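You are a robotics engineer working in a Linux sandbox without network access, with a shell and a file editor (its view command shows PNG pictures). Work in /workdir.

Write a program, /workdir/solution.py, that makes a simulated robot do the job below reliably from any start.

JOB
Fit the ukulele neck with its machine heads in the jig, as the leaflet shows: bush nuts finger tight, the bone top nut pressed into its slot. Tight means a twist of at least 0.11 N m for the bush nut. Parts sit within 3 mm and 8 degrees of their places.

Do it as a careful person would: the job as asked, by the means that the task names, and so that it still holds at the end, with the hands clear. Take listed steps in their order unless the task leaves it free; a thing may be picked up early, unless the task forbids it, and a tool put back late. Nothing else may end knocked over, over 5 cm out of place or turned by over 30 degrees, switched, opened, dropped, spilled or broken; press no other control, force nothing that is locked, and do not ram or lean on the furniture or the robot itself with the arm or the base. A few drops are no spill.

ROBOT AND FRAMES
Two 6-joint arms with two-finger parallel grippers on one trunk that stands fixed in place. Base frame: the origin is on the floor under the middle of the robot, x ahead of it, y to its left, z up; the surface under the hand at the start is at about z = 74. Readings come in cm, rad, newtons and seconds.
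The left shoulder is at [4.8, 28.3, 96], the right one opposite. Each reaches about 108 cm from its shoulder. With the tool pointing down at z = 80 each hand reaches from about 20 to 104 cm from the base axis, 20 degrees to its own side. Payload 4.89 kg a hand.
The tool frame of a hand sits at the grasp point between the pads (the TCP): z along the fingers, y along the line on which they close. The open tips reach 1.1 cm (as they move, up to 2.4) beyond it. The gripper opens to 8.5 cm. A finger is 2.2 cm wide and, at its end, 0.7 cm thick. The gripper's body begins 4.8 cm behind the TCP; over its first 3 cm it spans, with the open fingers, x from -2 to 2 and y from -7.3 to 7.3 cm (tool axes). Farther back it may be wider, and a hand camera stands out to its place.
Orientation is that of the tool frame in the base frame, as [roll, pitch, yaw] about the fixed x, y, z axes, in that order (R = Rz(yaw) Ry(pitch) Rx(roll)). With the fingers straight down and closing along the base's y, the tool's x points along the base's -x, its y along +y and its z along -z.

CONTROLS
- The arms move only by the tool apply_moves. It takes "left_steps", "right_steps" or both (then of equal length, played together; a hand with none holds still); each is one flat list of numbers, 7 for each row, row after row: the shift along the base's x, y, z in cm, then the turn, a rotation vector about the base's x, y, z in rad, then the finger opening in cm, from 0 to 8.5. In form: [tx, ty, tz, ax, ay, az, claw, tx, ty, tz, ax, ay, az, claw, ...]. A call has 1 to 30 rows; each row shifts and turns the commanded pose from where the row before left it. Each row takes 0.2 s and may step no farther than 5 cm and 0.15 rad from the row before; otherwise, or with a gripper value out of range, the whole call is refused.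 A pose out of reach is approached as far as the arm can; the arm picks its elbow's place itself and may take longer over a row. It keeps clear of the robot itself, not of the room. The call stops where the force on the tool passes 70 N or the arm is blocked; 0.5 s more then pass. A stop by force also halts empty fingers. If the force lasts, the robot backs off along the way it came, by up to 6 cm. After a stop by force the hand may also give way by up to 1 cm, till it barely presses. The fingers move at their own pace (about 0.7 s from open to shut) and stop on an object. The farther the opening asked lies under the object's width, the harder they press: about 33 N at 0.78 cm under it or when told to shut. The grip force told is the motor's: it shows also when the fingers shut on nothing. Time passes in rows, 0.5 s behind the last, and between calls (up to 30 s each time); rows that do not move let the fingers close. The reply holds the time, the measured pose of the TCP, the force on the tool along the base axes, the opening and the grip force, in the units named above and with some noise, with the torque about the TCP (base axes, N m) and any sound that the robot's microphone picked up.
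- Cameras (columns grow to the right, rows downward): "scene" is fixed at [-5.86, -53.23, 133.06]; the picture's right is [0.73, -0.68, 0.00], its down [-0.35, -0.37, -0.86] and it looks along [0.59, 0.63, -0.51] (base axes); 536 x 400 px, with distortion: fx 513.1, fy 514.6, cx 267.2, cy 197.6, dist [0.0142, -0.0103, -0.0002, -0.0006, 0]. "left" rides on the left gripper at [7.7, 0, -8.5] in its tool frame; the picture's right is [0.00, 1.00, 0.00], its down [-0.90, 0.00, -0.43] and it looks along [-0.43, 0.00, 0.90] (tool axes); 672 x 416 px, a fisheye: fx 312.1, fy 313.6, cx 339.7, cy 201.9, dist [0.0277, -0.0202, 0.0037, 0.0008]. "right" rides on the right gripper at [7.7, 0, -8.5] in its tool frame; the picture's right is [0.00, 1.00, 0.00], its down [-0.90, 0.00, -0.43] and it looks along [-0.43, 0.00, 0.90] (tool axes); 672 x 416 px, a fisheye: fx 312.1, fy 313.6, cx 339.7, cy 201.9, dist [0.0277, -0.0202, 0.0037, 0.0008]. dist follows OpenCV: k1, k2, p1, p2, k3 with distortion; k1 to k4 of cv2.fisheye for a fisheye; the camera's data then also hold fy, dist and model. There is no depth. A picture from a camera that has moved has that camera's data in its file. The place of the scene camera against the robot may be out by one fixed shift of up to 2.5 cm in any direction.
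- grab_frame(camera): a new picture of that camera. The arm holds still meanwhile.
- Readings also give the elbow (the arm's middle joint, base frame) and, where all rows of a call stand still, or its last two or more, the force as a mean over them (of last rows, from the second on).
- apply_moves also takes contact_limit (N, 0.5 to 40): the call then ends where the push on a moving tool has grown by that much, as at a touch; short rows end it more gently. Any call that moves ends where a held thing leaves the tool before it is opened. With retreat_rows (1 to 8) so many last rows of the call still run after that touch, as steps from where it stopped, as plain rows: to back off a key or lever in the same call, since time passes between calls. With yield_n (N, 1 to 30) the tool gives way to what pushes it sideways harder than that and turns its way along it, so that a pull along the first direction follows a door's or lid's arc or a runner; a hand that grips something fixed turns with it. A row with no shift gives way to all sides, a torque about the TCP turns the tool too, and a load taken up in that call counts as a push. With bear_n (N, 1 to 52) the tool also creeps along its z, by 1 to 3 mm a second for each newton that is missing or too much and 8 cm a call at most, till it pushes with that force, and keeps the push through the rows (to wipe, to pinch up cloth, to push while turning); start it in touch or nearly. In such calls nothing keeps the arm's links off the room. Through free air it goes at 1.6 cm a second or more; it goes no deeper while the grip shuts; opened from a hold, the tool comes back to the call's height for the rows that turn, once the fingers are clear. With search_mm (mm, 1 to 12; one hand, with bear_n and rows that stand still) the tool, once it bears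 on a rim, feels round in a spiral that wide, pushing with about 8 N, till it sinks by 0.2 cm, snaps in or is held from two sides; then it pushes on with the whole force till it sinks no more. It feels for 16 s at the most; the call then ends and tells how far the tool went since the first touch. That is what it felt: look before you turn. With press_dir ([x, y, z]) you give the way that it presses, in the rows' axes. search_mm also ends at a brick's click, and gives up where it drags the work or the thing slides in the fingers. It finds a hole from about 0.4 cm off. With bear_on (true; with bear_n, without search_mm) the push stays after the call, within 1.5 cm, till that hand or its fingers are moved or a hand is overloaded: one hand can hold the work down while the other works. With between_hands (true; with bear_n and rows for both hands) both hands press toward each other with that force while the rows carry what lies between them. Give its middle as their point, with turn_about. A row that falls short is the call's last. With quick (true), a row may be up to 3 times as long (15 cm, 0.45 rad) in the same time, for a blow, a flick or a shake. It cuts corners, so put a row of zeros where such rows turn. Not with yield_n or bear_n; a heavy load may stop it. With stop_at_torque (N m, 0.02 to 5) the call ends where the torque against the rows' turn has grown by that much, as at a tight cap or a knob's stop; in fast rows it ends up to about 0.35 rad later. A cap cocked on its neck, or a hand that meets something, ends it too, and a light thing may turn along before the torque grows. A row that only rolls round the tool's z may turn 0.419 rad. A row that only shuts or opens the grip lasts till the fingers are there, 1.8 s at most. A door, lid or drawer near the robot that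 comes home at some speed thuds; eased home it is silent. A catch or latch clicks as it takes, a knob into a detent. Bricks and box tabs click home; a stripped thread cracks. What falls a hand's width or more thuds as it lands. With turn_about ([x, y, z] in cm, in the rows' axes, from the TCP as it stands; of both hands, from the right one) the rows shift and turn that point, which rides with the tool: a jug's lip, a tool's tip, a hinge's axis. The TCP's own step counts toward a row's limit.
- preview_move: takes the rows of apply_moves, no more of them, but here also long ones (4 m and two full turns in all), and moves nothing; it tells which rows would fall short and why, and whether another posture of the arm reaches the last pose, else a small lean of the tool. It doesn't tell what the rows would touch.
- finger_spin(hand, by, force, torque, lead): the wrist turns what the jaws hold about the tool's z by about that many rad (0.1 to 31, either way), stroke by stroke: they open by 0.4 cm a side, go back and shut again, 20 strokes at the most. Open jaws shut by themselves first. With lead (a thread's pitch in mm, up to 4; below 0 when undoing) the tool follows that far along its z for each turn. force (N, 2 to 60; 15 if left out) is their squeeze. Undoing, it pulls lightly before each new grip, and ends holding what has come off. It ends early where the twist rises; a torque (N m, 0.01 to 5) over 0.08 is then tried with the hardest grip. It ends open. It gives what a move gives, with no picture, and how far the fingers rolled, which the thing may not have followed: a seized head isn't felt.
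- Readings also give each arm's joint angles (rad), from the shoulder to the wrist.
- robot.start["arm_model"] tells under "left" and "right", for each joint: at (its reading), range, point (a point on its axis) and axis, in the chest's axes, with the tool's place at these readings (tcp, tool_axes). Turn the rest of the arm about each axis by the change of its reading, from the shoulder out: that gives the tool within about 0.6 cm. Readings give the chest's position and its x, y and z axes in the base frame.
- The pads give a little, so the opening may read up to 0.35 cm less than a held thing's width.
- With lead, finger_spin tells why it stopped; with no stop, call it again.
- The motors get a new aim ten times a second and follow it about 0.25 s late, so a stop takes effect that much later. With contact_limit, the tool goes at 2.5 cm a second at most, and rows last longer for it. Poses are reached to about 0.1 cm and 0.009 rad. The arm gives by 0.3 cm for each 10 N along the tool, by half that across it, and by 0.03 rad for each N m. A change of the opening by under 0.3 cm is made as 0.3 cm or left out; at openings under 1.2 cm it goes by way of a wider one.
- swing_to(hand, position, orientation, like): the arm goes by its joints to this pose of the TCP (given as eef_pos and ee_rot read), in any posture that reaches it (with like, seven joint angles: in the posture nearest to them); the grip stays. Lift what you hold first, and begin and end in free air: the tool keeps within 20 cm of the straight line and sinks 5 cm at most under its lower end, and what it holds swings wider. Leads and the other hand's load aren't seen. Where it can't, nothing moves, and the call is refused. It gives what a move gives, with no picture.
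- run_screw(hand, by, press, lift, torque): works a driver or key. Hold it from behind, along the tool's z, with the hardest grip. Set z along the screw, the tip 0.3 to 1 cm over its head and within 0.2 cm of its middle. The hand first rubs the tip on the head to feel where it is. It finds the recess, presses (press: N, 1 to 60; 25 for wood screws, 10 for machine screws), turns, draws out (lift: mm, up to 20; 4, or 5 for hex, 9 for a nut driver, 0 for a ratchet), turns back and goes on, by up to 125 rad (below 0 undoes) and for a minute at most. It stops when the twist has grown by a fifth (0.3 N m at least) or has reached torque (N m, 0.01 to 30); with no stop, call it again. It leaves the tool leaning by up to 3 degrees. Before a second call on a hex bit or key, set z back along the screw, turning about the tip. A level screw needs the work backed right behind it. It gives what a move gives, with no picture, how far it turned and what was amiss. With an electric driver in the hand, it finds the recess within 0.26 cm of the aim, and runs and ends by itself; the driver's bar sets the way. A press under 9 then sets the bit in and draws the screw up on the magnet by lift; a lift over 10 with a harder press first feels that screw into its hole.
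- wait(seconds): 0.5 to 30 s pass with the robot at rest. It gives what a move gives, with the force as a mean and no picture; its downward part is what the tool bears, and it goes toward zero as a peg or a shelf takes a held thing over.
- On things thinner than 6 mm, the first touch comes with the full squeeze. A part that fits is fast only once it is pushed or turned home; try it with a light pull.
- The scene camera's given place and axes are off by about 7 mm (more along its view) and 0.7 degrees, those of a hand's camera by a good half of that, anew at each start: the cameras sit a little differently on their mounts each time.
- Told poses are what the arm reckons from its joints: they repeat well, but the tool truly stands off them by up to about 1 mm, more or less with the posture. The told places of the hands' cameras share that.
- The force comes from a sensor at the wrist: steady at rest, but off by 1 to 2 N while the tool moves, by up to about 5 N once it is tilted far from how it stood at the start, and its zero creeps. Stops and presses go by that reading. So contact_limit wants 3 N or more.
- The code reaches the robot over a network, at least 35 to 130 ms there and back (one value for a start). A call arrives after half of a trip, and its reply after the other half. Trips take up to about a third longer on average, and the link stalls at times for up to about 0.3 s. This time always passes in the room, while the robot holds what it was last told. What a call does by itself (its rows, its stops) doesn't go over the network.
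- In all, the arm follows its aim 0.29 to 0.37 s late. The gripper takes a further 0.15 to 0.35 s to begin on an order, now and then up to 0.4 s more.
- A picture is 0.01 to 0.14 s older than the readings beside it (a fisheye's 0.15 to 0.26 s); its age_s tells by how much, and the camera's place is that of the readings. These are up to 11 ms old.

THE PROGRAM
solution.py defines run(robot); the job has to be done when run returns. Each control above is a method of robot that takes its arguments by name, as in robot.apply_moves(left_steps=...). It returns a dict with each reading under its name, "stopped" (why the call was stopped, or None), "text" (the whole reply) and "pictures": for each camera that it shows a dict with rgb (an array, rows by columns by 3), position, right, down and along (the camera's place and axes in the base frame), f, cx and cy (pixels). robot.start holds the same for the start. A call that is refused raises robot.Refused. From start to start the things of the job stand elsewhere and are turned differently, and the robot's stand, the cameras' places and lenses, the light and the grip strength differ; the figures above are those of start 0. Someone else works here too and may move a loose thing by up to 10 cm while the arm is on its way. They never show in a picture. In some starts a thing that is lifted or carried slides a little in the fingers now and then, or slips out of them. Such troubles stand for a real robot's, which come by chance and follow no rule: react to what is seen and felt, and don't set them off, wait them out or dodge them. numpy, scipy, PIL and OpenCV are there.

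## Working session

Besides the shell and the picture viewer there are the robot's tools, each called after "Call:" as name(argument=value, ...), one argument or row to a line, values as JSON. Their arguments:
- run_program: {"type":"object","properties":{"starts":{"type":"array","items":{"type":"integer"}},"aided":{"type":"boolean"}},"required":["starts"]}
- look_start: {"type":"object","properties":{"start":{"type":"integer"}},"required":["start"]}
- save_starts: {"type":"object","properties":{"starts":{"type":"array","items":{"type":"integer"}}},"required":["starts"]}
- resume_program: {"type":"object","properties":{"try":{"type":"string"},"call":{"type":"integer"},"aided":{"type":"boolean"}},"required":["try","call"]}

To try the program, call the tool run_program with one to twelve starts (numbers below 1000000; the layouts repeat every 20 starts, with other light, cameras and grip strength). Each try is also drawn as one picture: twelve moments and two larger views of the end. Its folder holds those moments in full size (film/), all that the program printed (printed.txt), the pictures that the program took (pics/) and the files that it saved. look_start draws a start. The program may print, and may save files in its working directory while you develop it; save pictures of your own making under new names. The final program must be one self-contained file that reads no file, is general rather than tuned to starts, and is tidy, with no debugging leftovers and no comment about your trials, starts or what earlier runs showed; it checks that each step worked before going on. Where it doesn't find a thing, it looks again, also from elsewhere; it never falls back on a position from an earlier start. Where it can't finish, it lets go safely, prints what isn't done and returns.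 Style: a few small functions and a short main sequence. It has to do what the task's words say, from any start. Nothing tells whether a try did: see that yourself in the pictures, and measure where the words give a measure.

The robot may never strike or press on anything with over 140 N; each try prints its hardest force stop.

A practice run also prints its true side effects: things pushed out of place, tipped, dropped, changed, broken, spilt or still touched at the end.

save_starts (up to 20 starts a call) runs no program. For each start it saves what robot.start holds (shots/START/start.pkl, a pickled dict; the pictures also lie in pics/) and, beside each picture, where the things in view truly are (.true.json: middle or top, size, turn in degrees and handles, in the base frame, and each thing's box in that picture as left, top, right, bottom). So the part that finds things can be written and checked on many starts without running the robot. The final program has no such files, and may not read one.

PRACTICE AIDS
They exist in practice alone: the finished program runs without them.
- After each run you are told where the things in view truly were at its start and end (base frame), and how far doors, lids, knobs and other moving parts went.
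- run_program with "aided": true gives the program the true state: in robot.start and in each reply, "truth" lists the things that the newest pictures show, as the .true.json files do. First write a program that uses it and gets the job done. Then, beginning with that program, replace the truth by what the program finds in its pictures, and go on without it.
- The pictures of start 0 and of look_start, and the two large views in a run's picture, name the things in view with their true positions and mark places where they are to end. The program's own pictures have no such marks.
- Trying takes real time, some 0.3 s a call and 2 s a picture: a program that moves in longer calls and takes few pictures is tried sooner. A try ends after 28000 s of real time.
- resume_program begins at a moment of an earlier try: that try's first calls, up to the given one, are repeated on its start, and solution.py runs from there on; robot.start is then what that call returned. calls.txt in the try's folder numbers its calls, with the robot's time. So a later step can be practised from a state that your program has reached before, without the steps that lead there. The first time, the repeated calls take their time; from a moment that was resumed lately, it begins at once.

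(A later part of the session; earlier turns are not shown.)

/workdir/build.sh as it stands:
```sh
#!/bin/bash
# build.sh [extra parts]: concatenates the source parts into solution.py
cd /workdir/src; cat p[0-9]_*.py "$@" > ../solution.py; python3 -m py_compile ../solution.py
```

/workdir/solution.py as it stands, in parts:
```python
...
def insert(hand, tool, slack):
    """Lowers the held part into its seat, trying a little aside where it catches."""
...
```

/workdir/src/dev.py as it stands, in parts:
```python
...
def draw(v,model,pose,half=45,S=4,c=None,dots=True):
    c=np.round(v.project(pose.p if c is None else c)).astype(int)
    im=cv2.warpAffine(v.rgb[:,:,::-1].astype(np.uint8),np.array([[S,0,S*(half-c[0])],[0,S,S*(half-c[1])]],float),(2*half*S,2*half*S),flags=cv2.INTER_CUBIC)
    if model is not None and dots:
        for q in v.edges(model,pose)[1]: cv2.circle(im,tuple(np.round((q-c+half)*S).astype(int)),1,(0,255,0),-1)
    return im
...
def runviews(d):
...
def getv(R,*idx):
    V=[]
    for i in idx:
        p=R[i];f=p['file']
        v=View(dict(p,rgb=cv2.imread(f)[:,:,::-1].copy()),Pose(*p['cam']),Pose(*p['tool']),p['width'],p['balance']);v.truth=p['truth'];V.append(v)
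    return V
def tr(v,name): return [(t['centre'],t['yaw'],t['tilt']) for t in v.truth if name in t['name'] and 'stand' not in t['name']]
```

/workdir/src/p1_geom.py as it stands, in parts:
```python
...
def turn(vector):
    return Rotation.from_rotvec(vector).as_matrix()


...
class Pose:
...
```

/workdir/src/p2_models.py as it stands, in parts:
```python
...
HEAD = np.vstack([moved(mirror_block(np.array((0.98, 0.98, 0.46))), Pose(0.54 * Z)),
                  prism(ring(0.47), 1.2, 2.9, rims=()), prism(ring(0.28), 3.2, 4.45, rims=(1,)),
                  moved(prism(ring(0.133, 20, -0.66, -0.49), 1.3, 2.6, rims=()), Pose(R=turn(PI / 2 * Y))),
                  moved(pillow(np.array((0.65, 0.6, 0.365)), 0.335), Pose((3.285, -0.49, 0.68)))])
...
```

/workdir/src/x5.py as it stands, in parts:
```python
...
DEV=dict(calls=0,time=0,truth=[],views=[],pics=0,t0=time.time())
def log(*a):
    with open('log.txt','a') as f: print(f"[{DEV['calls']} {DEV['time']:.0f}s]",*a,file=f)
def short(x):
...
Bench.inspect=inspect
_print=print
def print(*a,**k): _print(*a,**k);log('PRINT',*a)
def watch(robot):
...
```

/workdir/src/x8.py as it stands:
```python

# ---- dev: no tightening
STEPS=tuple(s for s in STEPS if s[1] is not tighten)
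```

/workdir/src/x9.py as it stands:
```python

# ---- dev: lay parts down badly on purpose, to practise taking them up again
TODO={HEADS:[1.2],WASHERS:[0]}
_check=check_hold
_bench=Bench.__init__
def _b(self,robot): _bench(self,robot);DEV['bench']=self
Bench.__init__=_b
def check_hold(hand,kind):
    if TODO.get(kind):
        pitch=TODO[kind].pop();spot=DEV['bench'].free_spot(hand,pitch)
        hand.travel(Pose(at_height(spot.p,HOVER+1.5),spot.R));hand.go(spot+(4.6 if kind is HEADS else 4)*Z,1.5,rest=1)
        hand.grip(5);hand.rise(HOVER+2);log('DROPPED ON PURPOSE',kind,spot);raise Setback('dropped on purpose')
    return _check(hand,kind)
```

```bash
cd /workdir; cat src/dev.py; ls; ls runs 2>/dev/null | tail -20
```

```text
import sys,glob,pickle,time,os
os.environ['OMP_NUM_THREADS']='1';os.environ['OPENBLAS_NUM_THREADS']='1'
for f in sorted(glob.glob('/workdir/src/p[0-9]_*.py')): exec(compile(open(f).read(),f,'exec'))
from vt import tile
np.set_printoptions(suppress=True,precision=3,linewidth=200)
Pose.__repr__=lambda s:f"<{s.p.round(2)} yaw {np.degrees(s.yaw):.1f} tilt {np.degrees(s.tilt):.1f}>"
def loadrun(d):
    LOG,TR=pickle.load(open(d+'/log.pkl','rb'))
    fs=sorted(f for f in glob.glob(d+'/pics/*.png') if '/000_' not in f)
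    assert len(fs)==len(LOG)
    for f,p in zip(fs,LOG):
        p['file']=f;p['tool']=Pose(p['p'],p['R']);p['told']=Pose(p['position'],Rotation.from_matrix(np.array([p['right'],p['down'],p['along']]).T).as_matrix())
        p['rgb']=cv2.imread(f)[:,:,::-1].copy()
    if os.path.exists(d+'/mount.pkl'): M={k:Pose(*v) for k,v in pickle.load(open(d+'/mount.pkl','rb')).items()}
    else:
        M={}
        for side in('left','right'):
            ps=[p for p in LOG if p['side']==side and p['tag']=='survey'];q,M[side]=camera_mount(ps,ps[0]['tool'].inverse*ps[0]['told']);print(d,side,round(q,2),M[side].p,np.degrees(Rotation.from_matrix(M[side].R).as_euler('xyz')))
        pickle.dump({k:(m.p,m.R) for k,m in M.items()},open(d+'/mount.pkl','wb'))
    for p in LOG: p['mount']=M[p['side']]
    return LOG,TR
def view(p): return View(p,p['tool']*p['mount'],p['tool'],p['width'])
def groups(LOG,name):
    ps=[p for p in LOG if p['tag']==name];return [ps[i:i+3] for i in range(0,len(ps),3)]
def draw(v,model,pose,half=45,S=4,c=None,dots=True):
    c=np.round(v.project(pose.p if c is None else c)).astype(int)
    im=cv2.warpAffine(v.rgb[:,:,::-1].astype(np.uint8),np.array([[S,0,S*(half-c[0])],[0,S,S*(half-c[1])]],float),(2*half*S,2*half*S),flags=cv2.INTER_CUBIC)
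    if model is not None and dots:
        for q in v.edges(model,pose)[1]: cv2.circle(im,tuple(np.round((q-c+half)*S).astype(int)),1,(0,255,0),-1)
    return im
def flat(v,pose,x0,x1,y0,y1,z=0,res=.02,grid=1):
    xs=np.arange(x0,x1,res);ys=np.arange(y1,y0,-res);P=pose(np.stack([*np.meshgrid(xs,ys),np.full((len(ys),len(xs)),z)],-1))
    im=v.sample(v.project(P),np.ascontiguousarray(v.rgb[:,:,::-1]).astype(np.uint8))
    if grid:
        o=im.copy()
        for a in np.arange(np.ceil(x0),x1,grid): k=int(round((a-x0)/res));cv2.line(o,(k,0),(k,9999),(255,255,0),1);cv2.putText(im,'%g'%a,(k+1,10),0,.35,(0,0,255),1)
        for a in np.arange(np.ceil(y0),y1,grid): k=int(round((y1-a)/res));cv2.line(o,(0,k),(9999,k),(255,255,0),1);cv2.putText(im,'%g'%a,(0,k-1),0,.35,(0,0,255),1)
        im=cv2.addWeighted(im,.8,o,.2,0)
    return im
def fitdims(f,D,S,cols=range(6),iters=4):
    D=np.array(D,float)
    for it in range(iters):
        A=[];b=[];m=f(D);dm=[]
        for e in np.eye(len(D)):
            for h in(1e-4,-1e-4):
                m2=f(D+h*e)
                if m2.shape==m.shape: dm.append((m2[:,:3]-m[:,:3])/h);break
        for s in S:
            V,P=s;s[1]=P=fit(m,P,V,reaches=(3,2));JD=[];JP=[];o=[];W=P(m[:,:3])
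            for v in V:
                pts,px,n,l=v.edges(m,P)
                if not len(pts): continue
                idx=[np.argmin(norm(W-p)) for p in pts];off,c=v.nearest_edge(px,n,2.5);w=np.sqrt(l*c**2/(c**2+9)/(1+(off/.7)**2))
                sl=((v.project(pts[:,None]+.01*np.eye(3))-px[:,None])*n[:,None]).sum(-1)*100
                JP.append(np.hstack([sl,np.cross(pts-P.p,sl)])*w[:,None]);JD.append(np.array([((d[idx]@P.R.T)*sl).sum(1) for d in dm]).T*w[:,None]);o.append(off*w)
            JP,JD,o=map(np.concatenate,(JP,JD,o));JP=JP[:,list(cols)]
            K=lambda B:B-JP@np.linalg.lstsq(JP,B,rcond=1e-4)[0];A.append(K(JD));b.append(K(o))
        D=D+np.linalg.lstsq(np.vstack(A+[np.eye(len(D))*10]),np.r_[np.concatenate(b),np.zeros(len(D))],rcond=None)[0]
    print('D',D,np.array([match(f(D),P,V) for V,P in S]));return D
def loadv(f): return [View(d,Pose(*d['cam']),Pose(*d['tool']),d['width']) for d in pickle.load(open(f,'rb'))]
def survey(s):
    d=glob.glob(f'/workdir/runs/02[56]_start{20+s}')[0];V=loadv(d+'/survey.pkl')
    for G in(V[:6],V[6:]):
        b=table_tint([dict(rgb=v.rgb) for v in G])
        for v in G: v.balance=b
    return V,pickle.load(open(d+'/truth.pkl','rb'))[0]
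JIGS=[(64,9.6),(64,9.6),(64,14.6),(69,14.6),(74,19.6),(69,14.6),(74,9.6),(69,9.6),(69,4.6),(69,19.6),(64,9.6),(64,4.6),(69,19.6),(74,19.6),(74,14.6),(74,24.6),(64,14.6),(64,14.6),(74,14.6),(69,9.6)]
import warnings;warnings.simplefilter('ignore')

class Fake: pass
def fakebench(s,views):
    b=Bench.__new__(Bench);b.views=views;b.jig=Pose((*JIGS[s],75.2),turn(-PI/2*Z));b.blocked=[];b.neck=None
    for side,y in(('left',42),('right',-42)):
        h=Hand.__new__(Hand);h.base=np.array([6,y,0.]);h.side=side;setattr(b,side,h)
    return b
def drawgrasp(v,K,P,tool,w,half=70,S=2):
    im=draw(v,K.model,P,half,S);c=np.round(v.project(P.p)).astype(int)
    for sg in(1,-1):
        t=tip_length(w);q=tool(np.array([(-1.1,sg*w/2,t),(1.1,sg*w/2,t),(1.1,sg*(w/2+.7),t),(-1.1,sg*(w/2+.7),t)]))
        cv2.polylines(im,[np.int32((v.project(q)-c+half)*S)],True,(255,0,255),1)
    a,b=np.int32((v.project(tool(np.array([(0,0,t),(2,0,t)])))-c+half)*S);cv2.line(im,tuple(a),tuple(b),(0,255,255),1)
    return im
def runviews(d):
    d=glob.glob(f'/workdir/runs/{d}*')[0];out={}
    with open(d+'/views.pkl','rb') as f:
        while True:
            try: p=pickle.load(f)
            except EOFError: break
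            p['dir']=d;out[p['index']]=p
    fs=sorted((f for f in glob.glob(d+'/pics/*.png') if '/000_' not in f),key=lambda f:int(os.path.basename(f).split('_')[0]))
    if len(fs)!=len(out): print('WARNING pics',len(fs),'views',len(out))
    for f,k in zip(fs,sorted(out)): out[k]['file']=f
    return out
def getv(R,*idx):
    V=[]
    for i in idx:
        p=R[i];f=p['file']
        v=View(dict(p,rgb=cv2.imread(f)[:,:,::-1].copy()),Pose(*p['cam']),Pose(*p['tool']),p['width'],p['balance']);v.truth=p['truth'];V.append(v)
    return V
def tr(v,name): return [(t['centre'],t['yaw'],t['tilt']) for t in v.truth if name in t['name'] and 'stand' not in t['name']]
__pycache__
build.sh
pics
runs
shots
solution.py
src
src_bak1
src_old
start0
tr.py
v
vt.py
026_start37
026_start38
026_start39
027_start20
027_start25
028_start41
028_start42
028_start43
028_start44
029_start42
030_start42
031_start42
032_start42
033_start42
034_start42
035_start42
036_start46
036_start52
036_start54
036_start62
```

```bash
cd /workdir; python3 - <<'E'
s=open('src/x5.py').read()
s=s.replace("""def log(*a):
    with open('log.txt','a') as f: print(f""","""import builtins
_print=builtins.print
def log(*a):
    with open('log.txt','a') as f: _print(f""").replace("_print=print\ndef print","def print")
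open('src/x5.py','w').write(s)
E
./build.sh x5.py x8.py x9.py; mkdir -p /tmp/sm; cd /tmp/sm; rm -f log.txt; python3 - <<'E'
import sys;sys.path.insert(0,'/workdir')
import solution as s
s.print('hello',1);s.log('x');print(open('log.txt').read());print(s.STEPS)
E
pip list 2>/dev/null | grep -i -E "flake|lint"; ls /workdir/shots | head
```

```text
hello 1
[0 0s] PRINT hello 1
[0 0s] x

(('machine heads into the jig', functools.partial(<function fill at 0x7effd2287b00>, kind=machine head), 24), ('neck onto the posts', <function fit_neck at 0x7effd22a00e0>, 14), ('washers onto the posts', functools.partial(<function fill at 0x7effd2287b00>, kind=washer), 22), ('bush nuts onto the posts', functools.partial(<function fill at 0x7effd2287b00>, kind=bush nut), 24), ('bone nut into its slot', functools.partial(<function fill at 0x7effd2287b00>, kind=bone nut), 12))
0
1
10
11
12
13
14
15
16
17
```

```bash
cd /workdir; cat > lint.py <<'E'
import dis,builtins,sys,types,importlib.util
spec=importlib.util.spec_from_file_location('s','/workdir/solution.py');m=importlib.util.module_from_spec(spec);sys.modules['s']=m;spec.loader.exec_module(m)
code=compile(open('/workdir/solution.py').read(),'s','exec');used=set();attrs=set();stored=set()
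def walk(c):
    for i in dis.get_instructions(c):
        if i.opname in('LOAD_GLOBAL','LOAD_NAME'):
            used.add(i.argval)
            if i.opname=='LOAD_GLOBAL' and not hasattr(m,i.argval) and not hasattr(builtins,i.argval): print('undefined',c.co_name,i.argval)
        if i.opname in('LOAD_ATTR','LOAD_METHOD'): attrs.add(i.argval)
        if i.opname=='STORE_ATTR': stored.add(i.argval)
    for k in c.co_consts:
        if isinstance(k,types.CodeType): walk(k)
walk(code)
print('unused globals',[n for n in vars(m) if n not in used and not n.startswith('__')])
print('unused attrs',[a for a in stored if a not in attrs],[f'{c.__name__}.{n}' for c in vars(m).values() if isinstance(c,type) and c.__module__=='s' for n in vars(c) if not n.startswith('__') and n not in attrs])
E
python3 lint.py
```

```text
unused globals ['os']
unused attrs ['__repr__'] []
```

Call:
run_program(
  starts=[62,52,46,54],
  aided=true,
)

```text
start 62: the program ran to its end; ended at 1388 s after 868 calls; force stops 0; side effects: none; picture: runs/037_start62/film.png
truly, at the start (base frame, cm): ukulele neck middle [39.1, -2.4, 76.7], turned -86.0 degrees; machine head middle [50.0, 27.2, 76.3], turned 11.0 degrees; bush washer middle [53.3, -2.5, 75.7], turned -90.0 degrees; machine head middle [56.2, 25.4, 76.3], turned 176.0 degrees; bush washer middle [53.3, -6.7, 75.7], turned -90.0 degrees; machine head middle [49.4, 11.5, 76.3], turned 96.0 degrees; bush washer middle [53.3, -10.9, 75.7], turned -90.0 degrees; machine head middle [53.6, 5.9, 76.3], turned -102.0 degrees; bush washer middle [53.3, -15.1, 75.7], turned -90.0 degrees; bush nut middle [52.9, 34.9, 74.4], turned 61.0 degrees; bush nut middle [53.7, -20.4, 75.2], turned -16.0 degrees; bush nut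 middle [57.1, -6.3, 74.4], turned -19.0 degrees; bush nut middle [49.4, -23.8, 74.8], turned -179.0 degrees; bone top nut middle [43.9, -25.5, 74.5], turned -86.0 degrees; address label middle [58.8, 39.0, 81.5], turned -90.0 degrees; label feeder middle [63.1, 39.0, 77.7], turned -90.0 degrees
truly, at the end (base frame, cm): ukulele neck middle [64.0, -0.3, 77.5], turned -90.0 degrees; machine head middle [67.5, 11.8, 77.5], turned -90.0 degrees; bush washer middle [61.9, 17.1, 77.8], turned -121.0 degrees; machine head middle [60.5, 12.1, 77.5], turned 90.0 degrees; bush washer middle [62.0, 11.9, 77.8], turned -120.0 degrees; machine head middle [60.5, 17.3, 77.5], turned 90.0 degrees; bush washer middle [66.1, 12.0, 77.8], turned -116.0 degrees; machine head middle [67.6, 17.0, 77.5], turned -90.0 degrees; bush washer middle [66.2, 17.1, 77.8], turned -71.0 degrees; bush nut middle [66.1, 12.0, 78.9], turned 0.0 degrees; bush nut middle [61.9, 17.2, 78.9], turned -60.0 degrees; bush nut middle [61.9, 12.0, 78.9], turned 110.0 degrees; bush nut middle [66.1, 17.2, 78.9], turned -121.0 degrees; bone top nut middle [64.0, 8.2, 78.6], turned -90.0 degrees; blue mailer right inner wall middle [48.2, 48.9, 74.1], turned to -0.0 degrees (shut 90.0, open 0.0); address label middle [58.8, 39.0, 81.5], turned -90.0 degrees
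truly, parts that move: blue mailer right inner wall turns from 90 (shut) to 0 (open) degrees: -0 at the start, -0 to -0 on the way, -0 at the end; blue mailer right wall top turns from 90 (shut) to 0 (open) degrees: -0 at the start, -0 to -0 on the way, -0 at the end
Trying again: dropped on purpose
Done: machine heads into the jig
Done: neck onto the posts
Trying again: dropped on purpose
Trying again: a washer isn't where it was last seen
Done: washers onto the posts
Done: bush nuts onto the posts
Done: bone nut into its slot

start 52: the program crashed; ended at 817 s after 488 calls; force stops 0; side effects: none; picture: runs/037_start52/film.png
truly, at the start (base frame, cm): ukulele neck middle [59.9, -7.2, 76.8], turned -160.0 degrees; machine head middle [63.3, 34.0, 76.3], turned -117.0 degrees; bush washer middle [58.3, 2.5, 75.7], turned -90.0 degrees; machine head middle [59.6, 18.5, 76.3], turned 157.0 degrees; bush washer middle [58.3, -1.7, 75.7], turned -90.0 degrees; machine head middle [48.4, 29.6, 76.3], turned 52.0 degrees; bush washer middle [58.3, -5.9, 75.7], turned -90.0 degrees; machine head middle [57.0, 11.7, 76.3], turned -71.0 degrees; bush washer middle [58.3, -10.1, 75.7], turned -90.0 degrees; bush nut middle [54.5, 2.5, 75.2], turned -90.0 degrees; bush nut middle [59.6, 6.3, 74.4], turned 7.0 degrees; bush nut middle [61.7, -6.3, 74.4], turned 63.0 degrees; bush nut middle [52.1, -17.1, 74.8], turned 45.0 degrees; bone top nut middle [61.7, -17.7, 74.3], turned 18.0 degrees; address label middle [63.8, 44.0, 81.5], turned -90.0 degrees; label feeder middle [68.1, 44.0, 77.7], turned -90.0 degrees
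truly, at the end (base frame, cm): ukulele neck middle [69.0, 4.8, 77.5], turned -90.0 degrees; machine head middle [72.6, 22.1, 77.5], turned -91.0 degrees; bush washer middle [58.3, 2.5, 75.7], turned -90.0 degrees; machine head middle [65.5, 22.4, 77.5], turned 90.0 degrees; bush washer middle [57.8, 14.4, 74.1], turned -119.0 degrees; machine head middle [65.5, 17.2, 77.5], turned 90.0 degrees; bush washer middle [58.3, -5.9, 75.7], turned -90.0 degrees; machine head middle [72.5, 16.9, 77.5], turned -90.0 degrees; bush washer middle [58.3, -10.1, 75.7], turned -90.0 degrees; bush nut middle [54.5, 2.5, 75.2], turned -90.0 degrees; bush nut middle [59.6, 6.3, 74.4], turned 7.0 degrees; bush nut middle [61.7, -6.3, 74.4], turned 63.0 degrees; bush nut middle [52.1, -17.1, 74.8], turned 45.0 degrees; bone top nut middle [61.7, -17.7, 74.3], turned 18.0 degrees; phaser pedal middle [60.0, -56.0, 78.3], turned -90.0 degrees; address label middle [63.8, 44.0, 81.5], turned -90.0 degrees
truly, parts that move: blue mailer right inner wall turns from 90 (shut) to 0 (open) degrees: -0 at the start, -0 to -0 on the way, -0 at the end
Trying again: dropped on purpose
Done: machine heads into the jig
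Trying again: the neck caught on the posts
Done: neck onto the posts
Trying again: dropped on purpose
Traceback (most recent call last):
  File "solution.py", line 1249, in run
    try: _run(robot)
         ~~~~^^^^^^^
  File "solution.py", line 1174, in run
    if not persist(bench, step, tries):
           ~~~~~~~^^^^^^^^^^^^^^^^^^^^
  File "solution.py", line 1158, in persist
    if step(bench):
       ~~~~^^^^^^^
  File "solution.py", line 988, in fill
    bring(bench, kind, empty[0], filled)
    ~~~~~^^^^^^^^^^^^^^^^^^^^^^^^^^^^^^^
  File "solution.py", line 963, in bring
    hand, part, views = bench.find(kind, filled)
                        ~~~~~~~~~~^^^^^^^^^^^^^^
  File "solution.py", line 834, in find
    for place, clear in self.sightings[kind]:
                        ~~~~~~~~~~~~~~^^^^^^
  File "solution.py", line 694, in sightings
    trials += [locate(kind, nearest(views, lead), lead, turns, kind.radius) for lead in leads]
               ~~~~~~^^^^^^^^^^^^^^^^^^^^^^^^^^^^^^^^^^^^^^^^^^^^^^^^^^^^^^
  File "solution.py", line 1203, in g
    try: r=f(*a,**k)
           ~^^^^^^^^
  File "solution.py", line 687, in locate
    return quality - 1.5 * wrong_colour(kind, pose, views), pose
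                           ~~~~~~~~~~~~^^^^^^^^^^^^^^^^^^^
  File "solution.py", line 660, in wrong_colour
    cues = np.ma.median(np.ma.masked_invalid(np.vstack([view.cues_at(inside) for view in views])), 0).filled(9)
                                             ~~~~~~~~~^^^^^^^^^^^^^^^^^^^^^^^^^^^^^^^^^^^^^^^^^^
ValueError: need at least one array to concatenate

start 46: the program ran to its end; ended at 1202 s after 690 calls; force stops 0; side effects: none; picture: runs/037_start46/film.png
truly, at the start (base frame, cm): ukulele neck middle [51.5, 6.7, 76.7], turned 93.0 degrees; machine head middle [61.7, 14.0, 76.3], turned -171.0 degrees; bush washer middle [63.3, -7.5, 75.7], turned -90.0 degrees; machine head middle [62.4, 25.3, 76.3], turned -164.0 degrees; bush washer middle [63.3, -11.7, 75.7], turned -90.0 degrees; machine head middle [62.5, 4.8, 76.3], turned 94.0 degrees; bush washer middle [63.3, -15.9, 75.7], turned -90.0 degrees; machine head middle [60.9, 0.1, 76.3], turned -93.0 degrees; bush washer middle [63.3, -20.1, 75.7], turned -90.0 degrees; bush nut middle [45.1, -20.4, 74.4], turned 162.0 degrees; bush nut middle [70.1, -29.2, 74.4], turned -19.0 degrees; bush nut middle [59.8, -29.8, 74.4], turned 32.0 degrees; bush nut middle [63.5, -3.9, 74.4], turned 49.0 degrees; bone top nut middle [56.3, -18.6, 74.5], turned -172.0 degrees; address label middle [68.8, 34.0, 81.5], turned -90.0 degrees; fittings board middle [61.5, -16.5, 74.8], turned -90.0 degrees
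truly, at the end (base frame, cm): ukulele neck middle [74.1, -5.3, 77.5], turned -90.0 degrees; machine head middle [70.5, 7.1, 77.5], turned 90.0 degrees; bush washer middle [76.1, 12.1, 77.8], turned -25.0 degrees; machine head middle [77.6, 12.0, 77.5], turned -90.0 degrees; bush washer middle [72.0, 6.9, 77.8], turned -130.0 degrees; machine head middle [77.6, 6.8, 77.5], turned -90.0 degrees; bush washer middle [71.9, 12.2, 77.8], turned -116.0 degrees; machine head middle [70.5, 12.3, 77.5], turned 90.0 degrees; bush washer middle [76.2, 7.0, 77.8], turned -119.0 degrees; bush nut middle [71.9, 12.2, 78.9], turned 120.0 degrees; bush nut middle [76.1, 12.2, 78.9], turned 60.0 degrees; bush nut middle [71.9, 7.0, 78.9], turned -60.0 degrees; bush nut middle [76.1, 7.0, 78.9], turned -49.0 degrees; bone top nut middle [74.1, 3.2, 78.6], turned 90.0 degrees; blue mailer right front ear middle [50.3, 51.3, 74.2], turned to -0.0 degrees (shut 90.0, open 0.0); blue mailer front wall middle [50.2, 61.5, 74.1], turned to -0.0 degrees (shut 90.0, open 0.0)
truly, parts that move: blue mailer right front ear turns from 90 (shut) to 0 (open) degrees: -0 at the start, -0 to -0 on the way, -0 at the end; blue mailer front wall turns from 90 (shut) to 0 (open) degrees: 0 at the start, 0 to 0 on the way, -0 at the end; blue mailer right inner wall turns from 90 (shut) to 0 (open) degrees: -0 at the start, -0 to -0 on the way, 0 at the end; blue mailer right wall top turns from 90 (shut) to 0 (open) degrees: -0 at the start, -0 to -0 on the way, -0 at the end; blue mailer right back ear turns from 90 (shut) to 0 (open) degrees: -0 at the start, -0 to -0 on the way, -0 at the end
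Trying again: dropped on purpose
Done: machine heads into the jig
Done: neck onto the posts
Trying again: dropped on purpose
Done: washers onto the posts
Done: bush nuts onto the posts
Done: bone nut into its slot

start 54: the program crashed; ended at 723 s after 446 calls; force stops 0; side effects: none; picture: runs/037_start54/film.png
truly, at the start (base frame, cm): ukulele neck middle [55.0, -20.4, 76.5], turned -92.0 degrees; machine head middle [63.8, 21.7, 76.3], turned -53.0 degrees; bush washer middle [63.3, -2.5, 75.7], turned -90.0 degrees; machine head middle [61.2, 12.2, 76.3], turned -176.0 degrees; bush washer middle [63.3, -6.7, 75.7], turned -90.0 degrees; machine head middle [51.0, 30.3, 76.3], turned 47.0 degrees; bush washer middle [63.3, -10.9, 75.7], turned -90.0 degrees; machine head middle [62.9, 4.0, 76.3], turned -179.0 degrees; bush washer middle [63.3, -15.1, 75.7], turned -90.0 degrees; bush nut middle [45.3, 3.3, 74.4], turned -91.0 degrees; bush nut middle [45.0, -5.6, 74.4], turned 143.0 degrees; bush nut middle [67.4, 5.8, 74.4], turned -59.0 degrees; bone top nut middle [65.7, -24.1, 75.0], turned -150.0 degrees; fittings board middle [61.5, -11.5, 74.8], turned -90.0 degrees; new board middle [62.5, -45.0, 75.2], turned -90.0 degrees; back plate middle [72.0, -43.0, 74.8], turned -90.0 degrees
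truly, at the end (base frame, cm): ukulele neck middle [73.9, -0.1, 77.5], turned -90.0 degrees; machine head middle [70.4, 12.2, 77.5], turned 90.0 degrees; bush washer middle [63.3, -2.5, 75.7], turned -90.0 degrees; machine head middle [77.5, 11.9, 77.5], turned -90.0 degrees; bush washer middle [63.3, -6.7, 75.7], turned -90.0 degrees; machine head middle [70.4, 17.4, 77.5], turned 90.0 degrees; bush washer middle [73.4, 20.0, 77.8], turned -18.0 degrees; machine head middle [77.5, 17.1, 77.5], turned -90.0 degrees; bush washer middle [63.3, -15.1, 75.7], turned -90.0 degrees; bush nut middle [45.3, 3.3, 74.4], turned -91.0 degrees; bush nut middle [45.0, -5.6, 74.4], turned 143.0 degrees; bush nut middle [67.4, 5.8, 74.4], turned -59.0 degrees; bush nut middle [56.4, -24.4, 74.4], turned -73.0 degrees; bone top nut middle [65.7, -24.1, 75.0], turned -150.0 degrees; leaflet middle [97.4, 2.2, 87.3], turned -91.0 degrees; address label middle [68.8, 39.0, 81.5], turned -90.0 degrees
truly, parts that move: blue mailer right front ear turns from 90 (shut) to 0 (open) degrees: -0 at the start, -0 to -0 on the way, -0 at the end; blue mailer right inner wall turns from 90 (shut) to 0 (open) degrees: -0 at the start, -0 to -0 on the way, -0 at the end; blue mailer right wall top turns from 90 (shut) to 0 (open) degrees: -0 at the start, -0 to -0 on the way, -0 at the end
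Trying again: dropped on purpose
Done: machine heads into the jig
Done: neck onto the posts
Trying again: dropped on purpose
Trying again: stopped in row 9 (left hand): the held thing left the tool; the commanded pose is now the measured one
Traceback (most recent call last):
  File "solution.py", line 1249, in run
    try: _run(robot)
         ~~~~^^^^^^^
  File "solution.py", line 1174, in run
    if not persist(bench, step, tries):
           ~~~~~~~^^^^^^^^^^^^^^^^^^^^
  File "solution.py", line 1158, in persist
    if step(bench):
       ~~~~^^^^^^^
  File "solution.py", line 988, in fill
    bring(bench, kind, empty[0], filled)
    ~~~~~^^^^^^^^^^^^^^^^^^^^^^^^^^^^^^^
  File "solution.py", line 963, in bring
    hand, part, views = bench.find(kind, filled)
                        ~~~~~~~~~~^^^^^^^^^^^^^^
  File "solution.py", line 834, in find
    for place, clear in self.sightings[kind]:
                        ~~~~~~~~~~~~~~^^^^^^
  File "solution.py", line 694, in sightings
    trials += [locate(kind, nearest(views, lead), lead, turns, kind.radius) for lead in leads]
               ~~~~~~^^^^^^^^^^^^^^^^^^^^^^^^^^^^^^^^^^^^^^^^^^^^^^^^^^^^^^
  File "solution.py", line 1203, in g
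    try: r=f(*a,**k)
           ~^^^^^^^^
  File "solution.py", line 687, in locate
    return quality - 1.5 * wrong_colour(kind, pose, views), pose
                           ~~~~~~~~~~~~^^^^^^^^^^^^^^^^^^^
  File "solution.py", line 660, in wrong_colour
    cues = np.ma.median(np.ma.masked_invalid(np.vstack([view.cues_at(inside) for view in views])), 0).filled(9)
                                             ~~~~~~~~~^^^^^^^^^^^^^^^^^^^^^^^^^^^^^^^^^^^^^^^^^^
ValueError: need at least one array to concatenate
```

```bash
cd /workdir; cut -c1-230 runs/037_start62/log.txt | grep -v -E "seated|feel|INSPECT" | head -150
```

```text
[13 14s]    search camera_mount [#3] [0.85,<[0.13 0.25 0.42] y-0.0 t0.6>]
[27 30s]    search camera_mount [#17] [0.86,<[ 0.04 -0.07 -0.58] y-0.2 t0.8>]
[27 30s]    search survey [#23,#25,#9,#21] [0.80,<[64.02 14.62 75.19] y-89.9 t0.0>]
[27 30s] survey  -> None
[33 43s]    search inspect [#29,#31,#33] [0.80,<[64.01 14.59 75.21] y-89.9 t0.0>]
[33 43s]    search inspect [#29,#31,#33] [0.22,<[63.98 14.57 78.14] y-90.0 t0.0>]
[39 75s] locate machine head [#35,#37,#39] array([52.16,  6.3 , 74.14]) [276] 1.80 -> [0.63,<[52.2   6.33 74.1 ] y-11.9 t0.0>]
[39 75s] choose_grasp -> [<[52.2   6.33 77.83] y-11.9 t180.0>,<[ 0.   -0.    3.73] y-0.0 t180.0>,grip0.95,True]
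[44 88s] take -> True
[46 94s] free_spot  left 1.20 -> <[53.5 17.5 74. ] y62.7 t111.2>
[50 104s] DROPPED ON PURPOSE machine head <[53.5 17.5 74. ] y62.7 t111.2>
[50 104s] PRINT Trying again: dropped on purpose
[78 140s] survey  -> None
[84 150s]    search inspect [#80,#82,#84] [0.22,<[63.98 14.55 78.16] y-90.0 t0.0>]
[90 177s] locate machine head [#86,#88,#90] array([50.84, 11.48, 74.05]) [276] 1.80 -> [0.67,<[50.83 11.45 74.04] y-173.6 t0.0>]
[90 177s] choose_grasp -> [<[50.83 11.45 77.77] y-173.6 t180.0>,<[0.   0.   3.73] y-0.0 t180.0>,grip0.95,True]
[95 188s] take -> True
[98 192s]    search check_hold [#98] [0.48,<[-0.    0.    3.68] y0.0 t180.0>]
[98 192s]    search check_hold [#98] [0.43,<[-0.63 -0.    4.81] y-1.5 t175.4>]
[98 192s] check_hold -> True
[103 201s] insert -> True
[113 214s]    search inspect [#109,#111,#113] [0.23,<[63.99 14.59 78.17] y-90.2 t0.0>]
[119 220s] locate machine head [#115,#117,#119] array([56.43, 26.81, 74.04]) [276] 1.80 -> [0.64,<[56.45 26.79 74.07] y-93.4 t0.0>]
[119 220s] choose_grasp -> [<[56.45 26.79 77.8 ] y-93.4 t180.0>,<[ 0.   -0.    3.73] y-0.0 t180.0>,grip0.95,True]
[124 231s] take -> True
[127 235s]    search check_hold [#127] [0.43,<[-0.01 -0.    3.7 ] y-5.1 t180.0>]
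[127 235s]    search check_hold [#127] [0.55,<[-0.82 -0.    4.76] y-1.4 t164.3>]
[127 235s] check_hold -> True
[130 239s] insert -> False
[131 240s] free_spot  left -0.00 -> <[47.5 19.  74. ] y151.0 t180.0>
[137 250s] set_down  left machine head -> None
[144 259s]    search inspect [#140,#142,#144] [0.22,<[63.99 14.56 78.16] y-90.4 t0.0>]
[150 265s] locate machine head [#146,#148,#150] array([47.56, 18.98, 74.4 ]) [276] 1.80 -> [0.64,<[48.05 18.68 74.08] y148.6 t0.0>]
[150 265s] choose_grasp -> [<[48.05 18.68 77.81] y133.6 t180.0>,<[0.   0.   3.73] y-15.0 t180.0>,grip0.95,True]
[155 277s] take -> True
[158 281s]    search check_hold [#158] [0.51,<[0.04 0.   3.74] y-15.1 t180.0>]
[158 281s]    search check_hold [#158] [0.40,<[-0.65 -0.    4.02] y-16.2 t170.2>]
[158 281s] check_hold -> True
[163 291s] insert -> True
[173 303s]    search inspect [#169,#171,#173] [0.23,<[64.   14.61 78.08] y-90.3 t0.0>]
[179 310s] locate machine head [#175,#177,#179] array([50.08, 25.78, 74.04]) [276] 1.80 -> [0.64,<[50.04 25.78 74.07] y100.3 t0.0>]
[179 310s] choose_grasp -> [<[49.88 25.65 77.8 ] y40.3 t180.0>,<[0.2  0.   3.73] y-60.0 t180.0>,grip0.95,True]
[184 323s] take -> True
[187 329s]    search check_hold [#187] [0.46,<[0.29 0.   3.73] y-60.0 t180.0>]
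[187 329s]    search check_hold [#187] [0.40,<[ 0.04 -0.    4.61] y-62.1 t172.7>]
[187 329s] check_hold -> True
[200 346s] insert -> True
[210 358s]    search inspect [#206,#208,#210] [0.23,<[63.98 14.58 78.11] y-90.0 t0.0>]
[216 365s] locate machine head [#212,#214,#216] array([56.47, 20.89, 74.46]) [276] 1.80 -> [0.44,<[56.38 20.73 74.69] y39.5 t0.0>]
[216 365s] choose_grasp -> [<[56.38 20.73 78.42] y114.5 t180.0>,<[0.   0.   3.73] y75.0 t180.0>,grip0.95,True]
[221 376s] take -> True
[224 380s]    search check_hold [#224] [0.34,<[0.06 0.   4.  ] y68.0 t180.0>]
[224 380s]    search check_hold [#224] [0.41,<[-0.42 -0.    5.11] y67.8 t172.7>]
[224 380s] check_hold -> True
[289 460s] insert -> False
[290 461s] free_spot  left -0.00 -> <[47.5 19.  74. ] y151.0 t180.0>
[296 473s] set_down  left machine head -> None
[303 482s]    search inspect [#299,#301,#303] [0.23,<[64.   14.6  78.12] y-90.0 t0.0>]
[309 489s] locate machine head [#305,#307,#309] array([47.54, 18.89, 74.4 ]) [276] 1.80 -> [0.63,<[47.42 18.93 74.09] y76.5 t0.0>]
[309 489s] choose_grasp -> [<[47.42 18.93 77.81] y136.5 t180.0>,<[-0.    0.    3.73] y60.0 t180.0>,grip0.95,True]
[314 501s] take -> True
[317 506s]    search check_hold [#317] [0.40,<[-0.02  0.    3.72] y59.4 t180.0>]
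[317 506s]    search check_hold [#317] [0.44,<[-0.15  0.    3.48] y56.6 t171.7>]
[317 506s] check_hold -> True
[330 523s] insert -> True
[340 535s]    search inspect [#336,#338,#340] [0.25,<[64.01 14.6  78.18] y-90.1 t0.0>]
[340 535s] PRINT Done: machine heads into the jig
[340 535s]    search locate_neck [#72,#58,#60,#62,#64] [0.74,<[38.18 12.31 77.  ] y-86.2 t0.2>]
[345 545s]    search fit_neck [#343,#345] [0.58,<[63.99 14.62 75.26] y-89.8 t0.0>]
[353 559s]    search locate_neck [#349,#351,#353] [0.74,<[38.08 12.35 76.87] y-86.1 t0.2>]
[358 572s] take -> True
[358 572s] take_neck -> None
[365 584s]    search locate_neck [#363,#365] [0.66,<[64.08 14.55 81.61] y-89.8 t0.6>]
[378 603s] lower_neck -> True
[412 645s] survey  -> None
[418 655s]    search inspect [#414,#416,#418] [0.56,<[63.94 14.63 77.7 ] y-89.8 t0.0>]
[418 655s] PRINT Done: neck onto the posts
[424 664s] locate washer [#420,#422,#424] array([ 53.28, -15.09,  75.52]) [138] 1.80 -> [0.79,<[ 53.3  -15.1   75.63] y6.0 t0.0>]
[424 664s] choose_grasp -> [<[ 53.3  -15.1   77.77] y-174.0 t180.0>,<[0.   0.   2.14] y180.0 t180.0>,grip1.8,True]
[429 675s] take -> True
[431 679s] free_spot  left 0 -> <[52.  14.5 74. ] y149.1 t180.0>
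[436 688s] DROPPED ON PURPOSE washer <[52.  14.5 74. ] y149.1 t180.0>
[436 688s] PRINT Trying again: dropped on purpose
[464 720s] survey  -> None
[470 732s]    search inspect [#466,#468,#470] [0.58,<[63.93 14.66 77.68] y-89.9 t0.0>]
[476 740s] locate washer [#472,#474,#476] array([52.14, 14.45, 73.98]) [138] 1.80 -> [0.75,<[52.11 14.46 74.07] y1.8 t0.0>]
[476 740s] choose_grasp -> [<[51.73 14.23 76.49] y31.8 t145.6>,<[-1.    0.    2.25] y35.0 t145.6>,grip1.8,True]
[486 758s] take -> False
[493 767s]    search inspect [#489,#491,#493] [0.57,<[63.94 14.65 77.69] y-89.9 t0.0>]
[499 773s] locate washer [#495,#497,#499] array([52.11, 14.46, 74.07]) [138] 1.80 -> [-0.48,<[53.32 14.65 74.41] y16.1 t65.4>]
[499 773s] PRINT Trying again: a washer isn't where it was last seen
[528 808s] survey  -> None
[534 818s]    search inspect [#530,#532,#534] [0.55,<[63.96 14.62 77.68] y-89.8 t0.0>]
[540 826s] locate washer [#536,#538,#540] array([53.3 , -2.46, 75.59]) [138] 1.80 -> [0.77,<[53.32 -2.52 75.66] y-2.1 t0.0>]
[540 826s] choose_grasp -> [<[53.32 -2.52 77.8 ] y177.9 t180.0>,<[-0.   -0.    2.14] y180.0 t180.0>,grip1.8,True]
[545 837s] take -> True
[548 841s]    search check_hold [#548] [0.33,<[0.01 0.   2.13] y180.0 t180.0>]
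[548 841s]    search check_hold [#548] [0.30,<[-0.93  0.    3.36] y180.0 t168.5>]
[548 841s] check_hold -> True
[556 852s] insert -> True
[565 864s]    search inspect [#561,#563,#565] [0.57,<[63.94 14.64 77.69] y-89.9 t0.0>]
[571 871s] locate washer [#567,#569,#571] array([53.3 , -6.65, 75.57]) [138] 1.80 -> [0.79,<[53.32 -6.72 75.65] y0.4 t0.0>]
[571 871s] choose_grasp -> [<[53.32 -6.72 77.8 ] y-179.6 t180.0>,<[0.   0.   2.14] y-180.0 t180.0>,grip1.8,True]
[576 883s] take -> True
[579 887s]    search check_hold [#579] [0.54,<[ 0.03 -0.    2.09] y-180.0 t180.0>]
[579 887s]    search check_hold [#579] [0.45,<[-0.51 -0.    2.79] y-180.0 t173.8>]
[579 887s] check_hold -> True
[584 895s] insert -> True
[593 906s]    search inspect [#589,#591,#593] [0.56,<[63.95 14.65 77.66] y-89.9 t0.0>]
[599 913s] locate washer [#595,#597,#599] array([ 53.3 , -10.85,  75.58]) [138] 1.80 -> [0.80,<[ 53.31 -10.9   75.67] y-2.8 t0.0>]
[599 913s] choose_grasp -> [<[ 53.31 -10.9   77.82] y177.2 t180.0>,<[-0.   -0.    2.14] y180.0 t180.0>,grip1.8,True]
[605 925s] take -> True
[608 930s]    search check_hold [#608] [0.42,<[-0.09 -0.    2.12] y-180.0 t180.0>]
[608 930s]    search check_hold [#608] [0.43,<[-1.02 -0.    3.26] y-180.0 t166.1>]
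[608 930s] check_hold -> True
[613 938s] insert -> True
[622 949s]    search inspect [#618,#620,#622] [0.58,<[63.94 14.51 77.7 ] y-89.9 t0.0>]
[628 956s] locate washer [#624,#626,#628] array([53.35, 22.53, 73.98]) [138] 1.80 -> [0.77,<[53.3  22.53 74.09] y-0.1 t0.0>]
[628 956s] choose_grasp -> [<[52.98 22.22 76.51] y44.9 t145.6>,<[-1.   -0.    2.25] y50.5 t145.6>,grip1.8,True]
[634 968s] take -> True
[637 972s]    search check_hold [#637] [0.48,<[-0.99  0.    2.39] y50.5 t145.6>]
[637 972s]    search check_hold [#637] [0.55,<[-1.9  -0.    3.63] y55.5 t133.4>]
[637 972s] check_hold -> True
[643 982s] insert -> True
[653 996s]    search inspect [#649,#651,#653] [0.57,<[63.91 14.52 77.7 ] y-89.9 t0.0>]
[653 996s] PRINT Done: washers onto the posts
[659 1009s] locate bush nut [#655,#657,#659] array([ 53.7 , -20.35,  75.28]) [225] 1.80 -> [0.72,<[ 53.69 -20.4   75.26] y14.0 t0.0>]
[659 1009s] choose_grasp -> [<[ 53.69 -20.4   77.39] y-166.0 t180.0>,<[0.   0.   2.13] y180.0 t180.0>,grip1.65,True]
[664 1021s] take -> True
[667 1026s]    search check_hold [#667] [0.31,<[ 0.01 -0.    2.24] y-180.0 t180.0>]
[667 1026s]    search check_hold [#667] [0.27,<[1.37 0.   3.44] y-180.0 t155.3>]
[667 1026s] check_hold -> True
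[676 1038s] insert -> True
[684 1048s]    search inspect [#680,#682,#684] [0.56,<[63.92 14.51 77.71] y-89.9 t0.0>]
[690 1055s] locate bush nut [#686,#688,#690] array([57.12, -6.23, 74.44]) [225] 1.80 -> [0.74,<[57.12 -6.29 74.5 ] y9.6 t0.0>]
[690 1055s] choose_grasp -> [<[56.72 -6.29 76.62] y-0.4 t180.0>,<[ 0.4  -0.    2.13] y-10.0 t180.0>,grip1.65,True]
[695 1066s] take -> True
[698 1071s]    search check_hold [#698] [0.33,<[0.39 0.   2.12] y-10.0 t180.0>]
[698 1071s]    search check_hold [#698] [0.32,<[ 1.68 -0.    3.39] y-10.8 t157.4>]
[698 1071s] check_hold -> True
[707 1083s] insert -> True
[715 1093s]    search inspect [#711,#713,#715] [0.53,<[64.  14.5 77.7] y-90.1 t0.0>]
[721 1100s] locate bush nut [#717,#719,#721] array([52.9 , 34.91, 74.5 ]) [225] 1.80 -> [0.60,<[52.88 34.92 74.45] y31.9 t0.0>]
[721 1100s] choose_grasp -> [<[52.88 34.92 76.58] y-148.1 t180.0>,<[0.   0.   2.13] y-180.0 t180.0>,grip1.65,True]
[726 1112s] take -> True
[729 1116s]    search check_hold [#729] [0.49,<[0.01 0.   2.07] y-180.0 t180.0>]
[729 1116s]    search check_hold [#729] [0.46,<[-1.15 -0.    3.04] y-180.0 t145.5>]
[729 1116s] check_hold -> True
[743 1133s] insert -> True
[752 1145s]    search inspect [#748,#750,#752] [0.52,<[63.99 14.51 77.72] y-90.0 t0.0>]
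```

```bash
cd /workdir; cat > lg.sh <<'E'
#!/bin/bash
# lg.sh RUN [from] [to]: short log
awk -v a=${2:-0} -v b=${3:-99999} '{n=substr($1,2)+0; if(n>=a&&n<=b) print}' runs/$1*/log.txt | sed -E 's/array\(|\)//g; s/ +/ /g; s/\[ /[/g; s/ \]/]/g' | cut -c1-${W:-200}
E
chmod +x lg.sh; ./lg.sh 037_start62 752 | grep -v -E "seated|INSPECT|search"; ./lg.sh 037_start62 127 130;  ./lg.sh 037_start62 476 490 | grep -v seated
```

```text
[758 1183s] locate bush nut [#754,#756,#758] [49.38, -23.51, 74.88] [225] 1.80 -> [0.59,<[49.43 -24.13 74.77] y0.8 t89.5>]
[758 1183s] choose_grasp -> [<[49.43 -24.98 76.81] y-89.2 t173.1>,<[-0.6 0. 2.13] y-90.0 t97.4>,grip1.65,False]
[760 1190s] feel left [0.04, -0.06, -4.67] 0.50 -> -0.05
[762 1194s] feel left [0.02, 0.3 , -2.48] 0.25 -> 0.03
[763 1196s] take -> True
[763 1196s] free_spot left 1.22 -> <[52. 14.5 74.] y59.1 t110.1>
[768 1213s] feel left [-0., -0., -4.] 0.20 -> 1.35
[771 1217s] set_down left bush nut -> None
[784 1234s] locate bush nut [#780,#782,#784] [51.98, 14.49, 74.4] [225] 1.80 -> [0.78,<[51.91 14.26 74.48] y28.8 t0.0>]
[784 1234s] choose_grasp -> [<[51.91 14.26 76.6] y-91.2 t180.0>,<[-0. 0. 2.13] y-120.0 t180.0>,grip1.65,True]
[786 1241s] feel left [-0. , -0.03, -4.94] 0.50 -> 0.04
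[792 1249s] feel left [-0. , 0. , -2.5] 0.25 -> 0.08
[793 1250s] take -> True
[796 1255s] check_hold -> True
[800 1260s] feel left [-0. , -0. , -1.5] 0.25 -> 0.04
[802 1263s] feel left [-0. , -0. , -1.24] 0.10 -> 0.74
[802 1263s] insert -> True
[810 1274s] PRINT Done: bush nuts onto the posts
[816 1295s] locate bone nut [#812,#814,#816] [43.84, -25.32, 74.56] [270] 2.60 -> [0.76,<[43.88 -25.54 74.52] y93.7 t0.0>]
[816 1295s] choose_grasp -> [<[43.86 -25.34 76.42] y-86.3 t180.0>,<[0.2 0. 1.91] y180.0 t180.0>,grip3.55,False]
[818 1303s] feel left [-0.03, -0. , -5.09] 0.50 -> -0.03
[820 1307s] feel left [-0. , 0. , -2.5] 0.25 -> -0.07
[821 1309s] take -> True
[821 1309s] free_spot left -0.00 -> <[52. 14.5 74.] y149.1 t180.0>
[825 1321s] feel left [-0., -0., -4.] 0.20 -> 1.46
[828 1326s] set_down left bone nut -> None
[841 1341s] locate bone nut [#837,#839,#841] [52.04, 14.49, 74.4] [270] 2.60 -> [0.69,<[52.04 14.47 74.58] y148.8 t0.0>]
[841 1341s] choose_grasp -> [<[52.04 14.47 77.15] y58.8 t180.0>,<[0. 0. 2.57] y-90.0 t180.0>,grip0.58,True]
[843 1347s] feel left [-0.01, 0.02, -4.34] 0.50 -> 0.06
[845 1351s] feel left [0. , -0. , -2.5] 0.25 -> -0.08
[846 1352s] take -> True
[849 1357s] check_hold -> True
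[852 1361s] feel left [-0. , -0. , -1.5] 0.25 -> -0.05
[854 1366s] feel left [-0. , -0. , -1.3] 0.10 -> 0.28
[854 1366s] insert -> True
[855 1368s] !! apply_moves None ['heard: snap']
[865 1380s] PRINT Done: bone nut into its slot
[868 1388s] END real 1918
[127 235s] search check_hold [#127] [0.43,<[-0.01 -0. 3.7] y-5.1 t180.0>]
[127 235s] search check_hold [#127] [0.55,<[-0.82 -0. 4.76] y-1.4 t164.3>]
[127 235s] check_hold -> True
[130 239s] feel left [-0. , -0. , -1.5] 0.25 -> 1.33
[130 239s] insert -> False
[476 740s] locate washer [#472,#474,#476] [52.14, 14.45, 73.98] [138] 1.80 -> [0.75,<[52.11 14.46 74.07] y1.8 t0.0>]
[476 740s] choose_grasp -> [<[51.73 14.23 76.49] y31.8 t145.6>,<[-1. 0. 2.25] y35.0 t145.6>,grip1.8,True]
[478 746s] feel left [0.08, -0.05, -5.44] 0.50 -> 0.08
[482 752s] feel left [1.2 , 0.74, -2.06] 0.25 -> -0.02
[486 758s] take -> False
```

```bash
cd /workdir; cat > src/t15.py <<'E'
from dev import *
R=runviews('037_start62')
V=getv(R,212,214,216)
print(tr(V[0],'machine'))
P=Pose((56.38,20.73,74.69),turn(np.radians(39.5)*Z))
ims=[draw(v,HEAD,P,60,3) for v in V]+[draw(v,None,P,60,3) for v in V]
cv2.imwrite('/workdir/v/a.png',np.vstack([np.hstack(ims[:3]),np.hstack(ims[3:])]))
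E
cd src; python3 t15.py
```

```text
[([67.5, 11.9, 77.5], -90.0, 0), ([60.5, 12.2, 77.5], 90.0, 0), ([60.5, 17.4, 77.5], 90.0, 0), ([57.3, 21.3, 76.8], -51.0, 14)]
```

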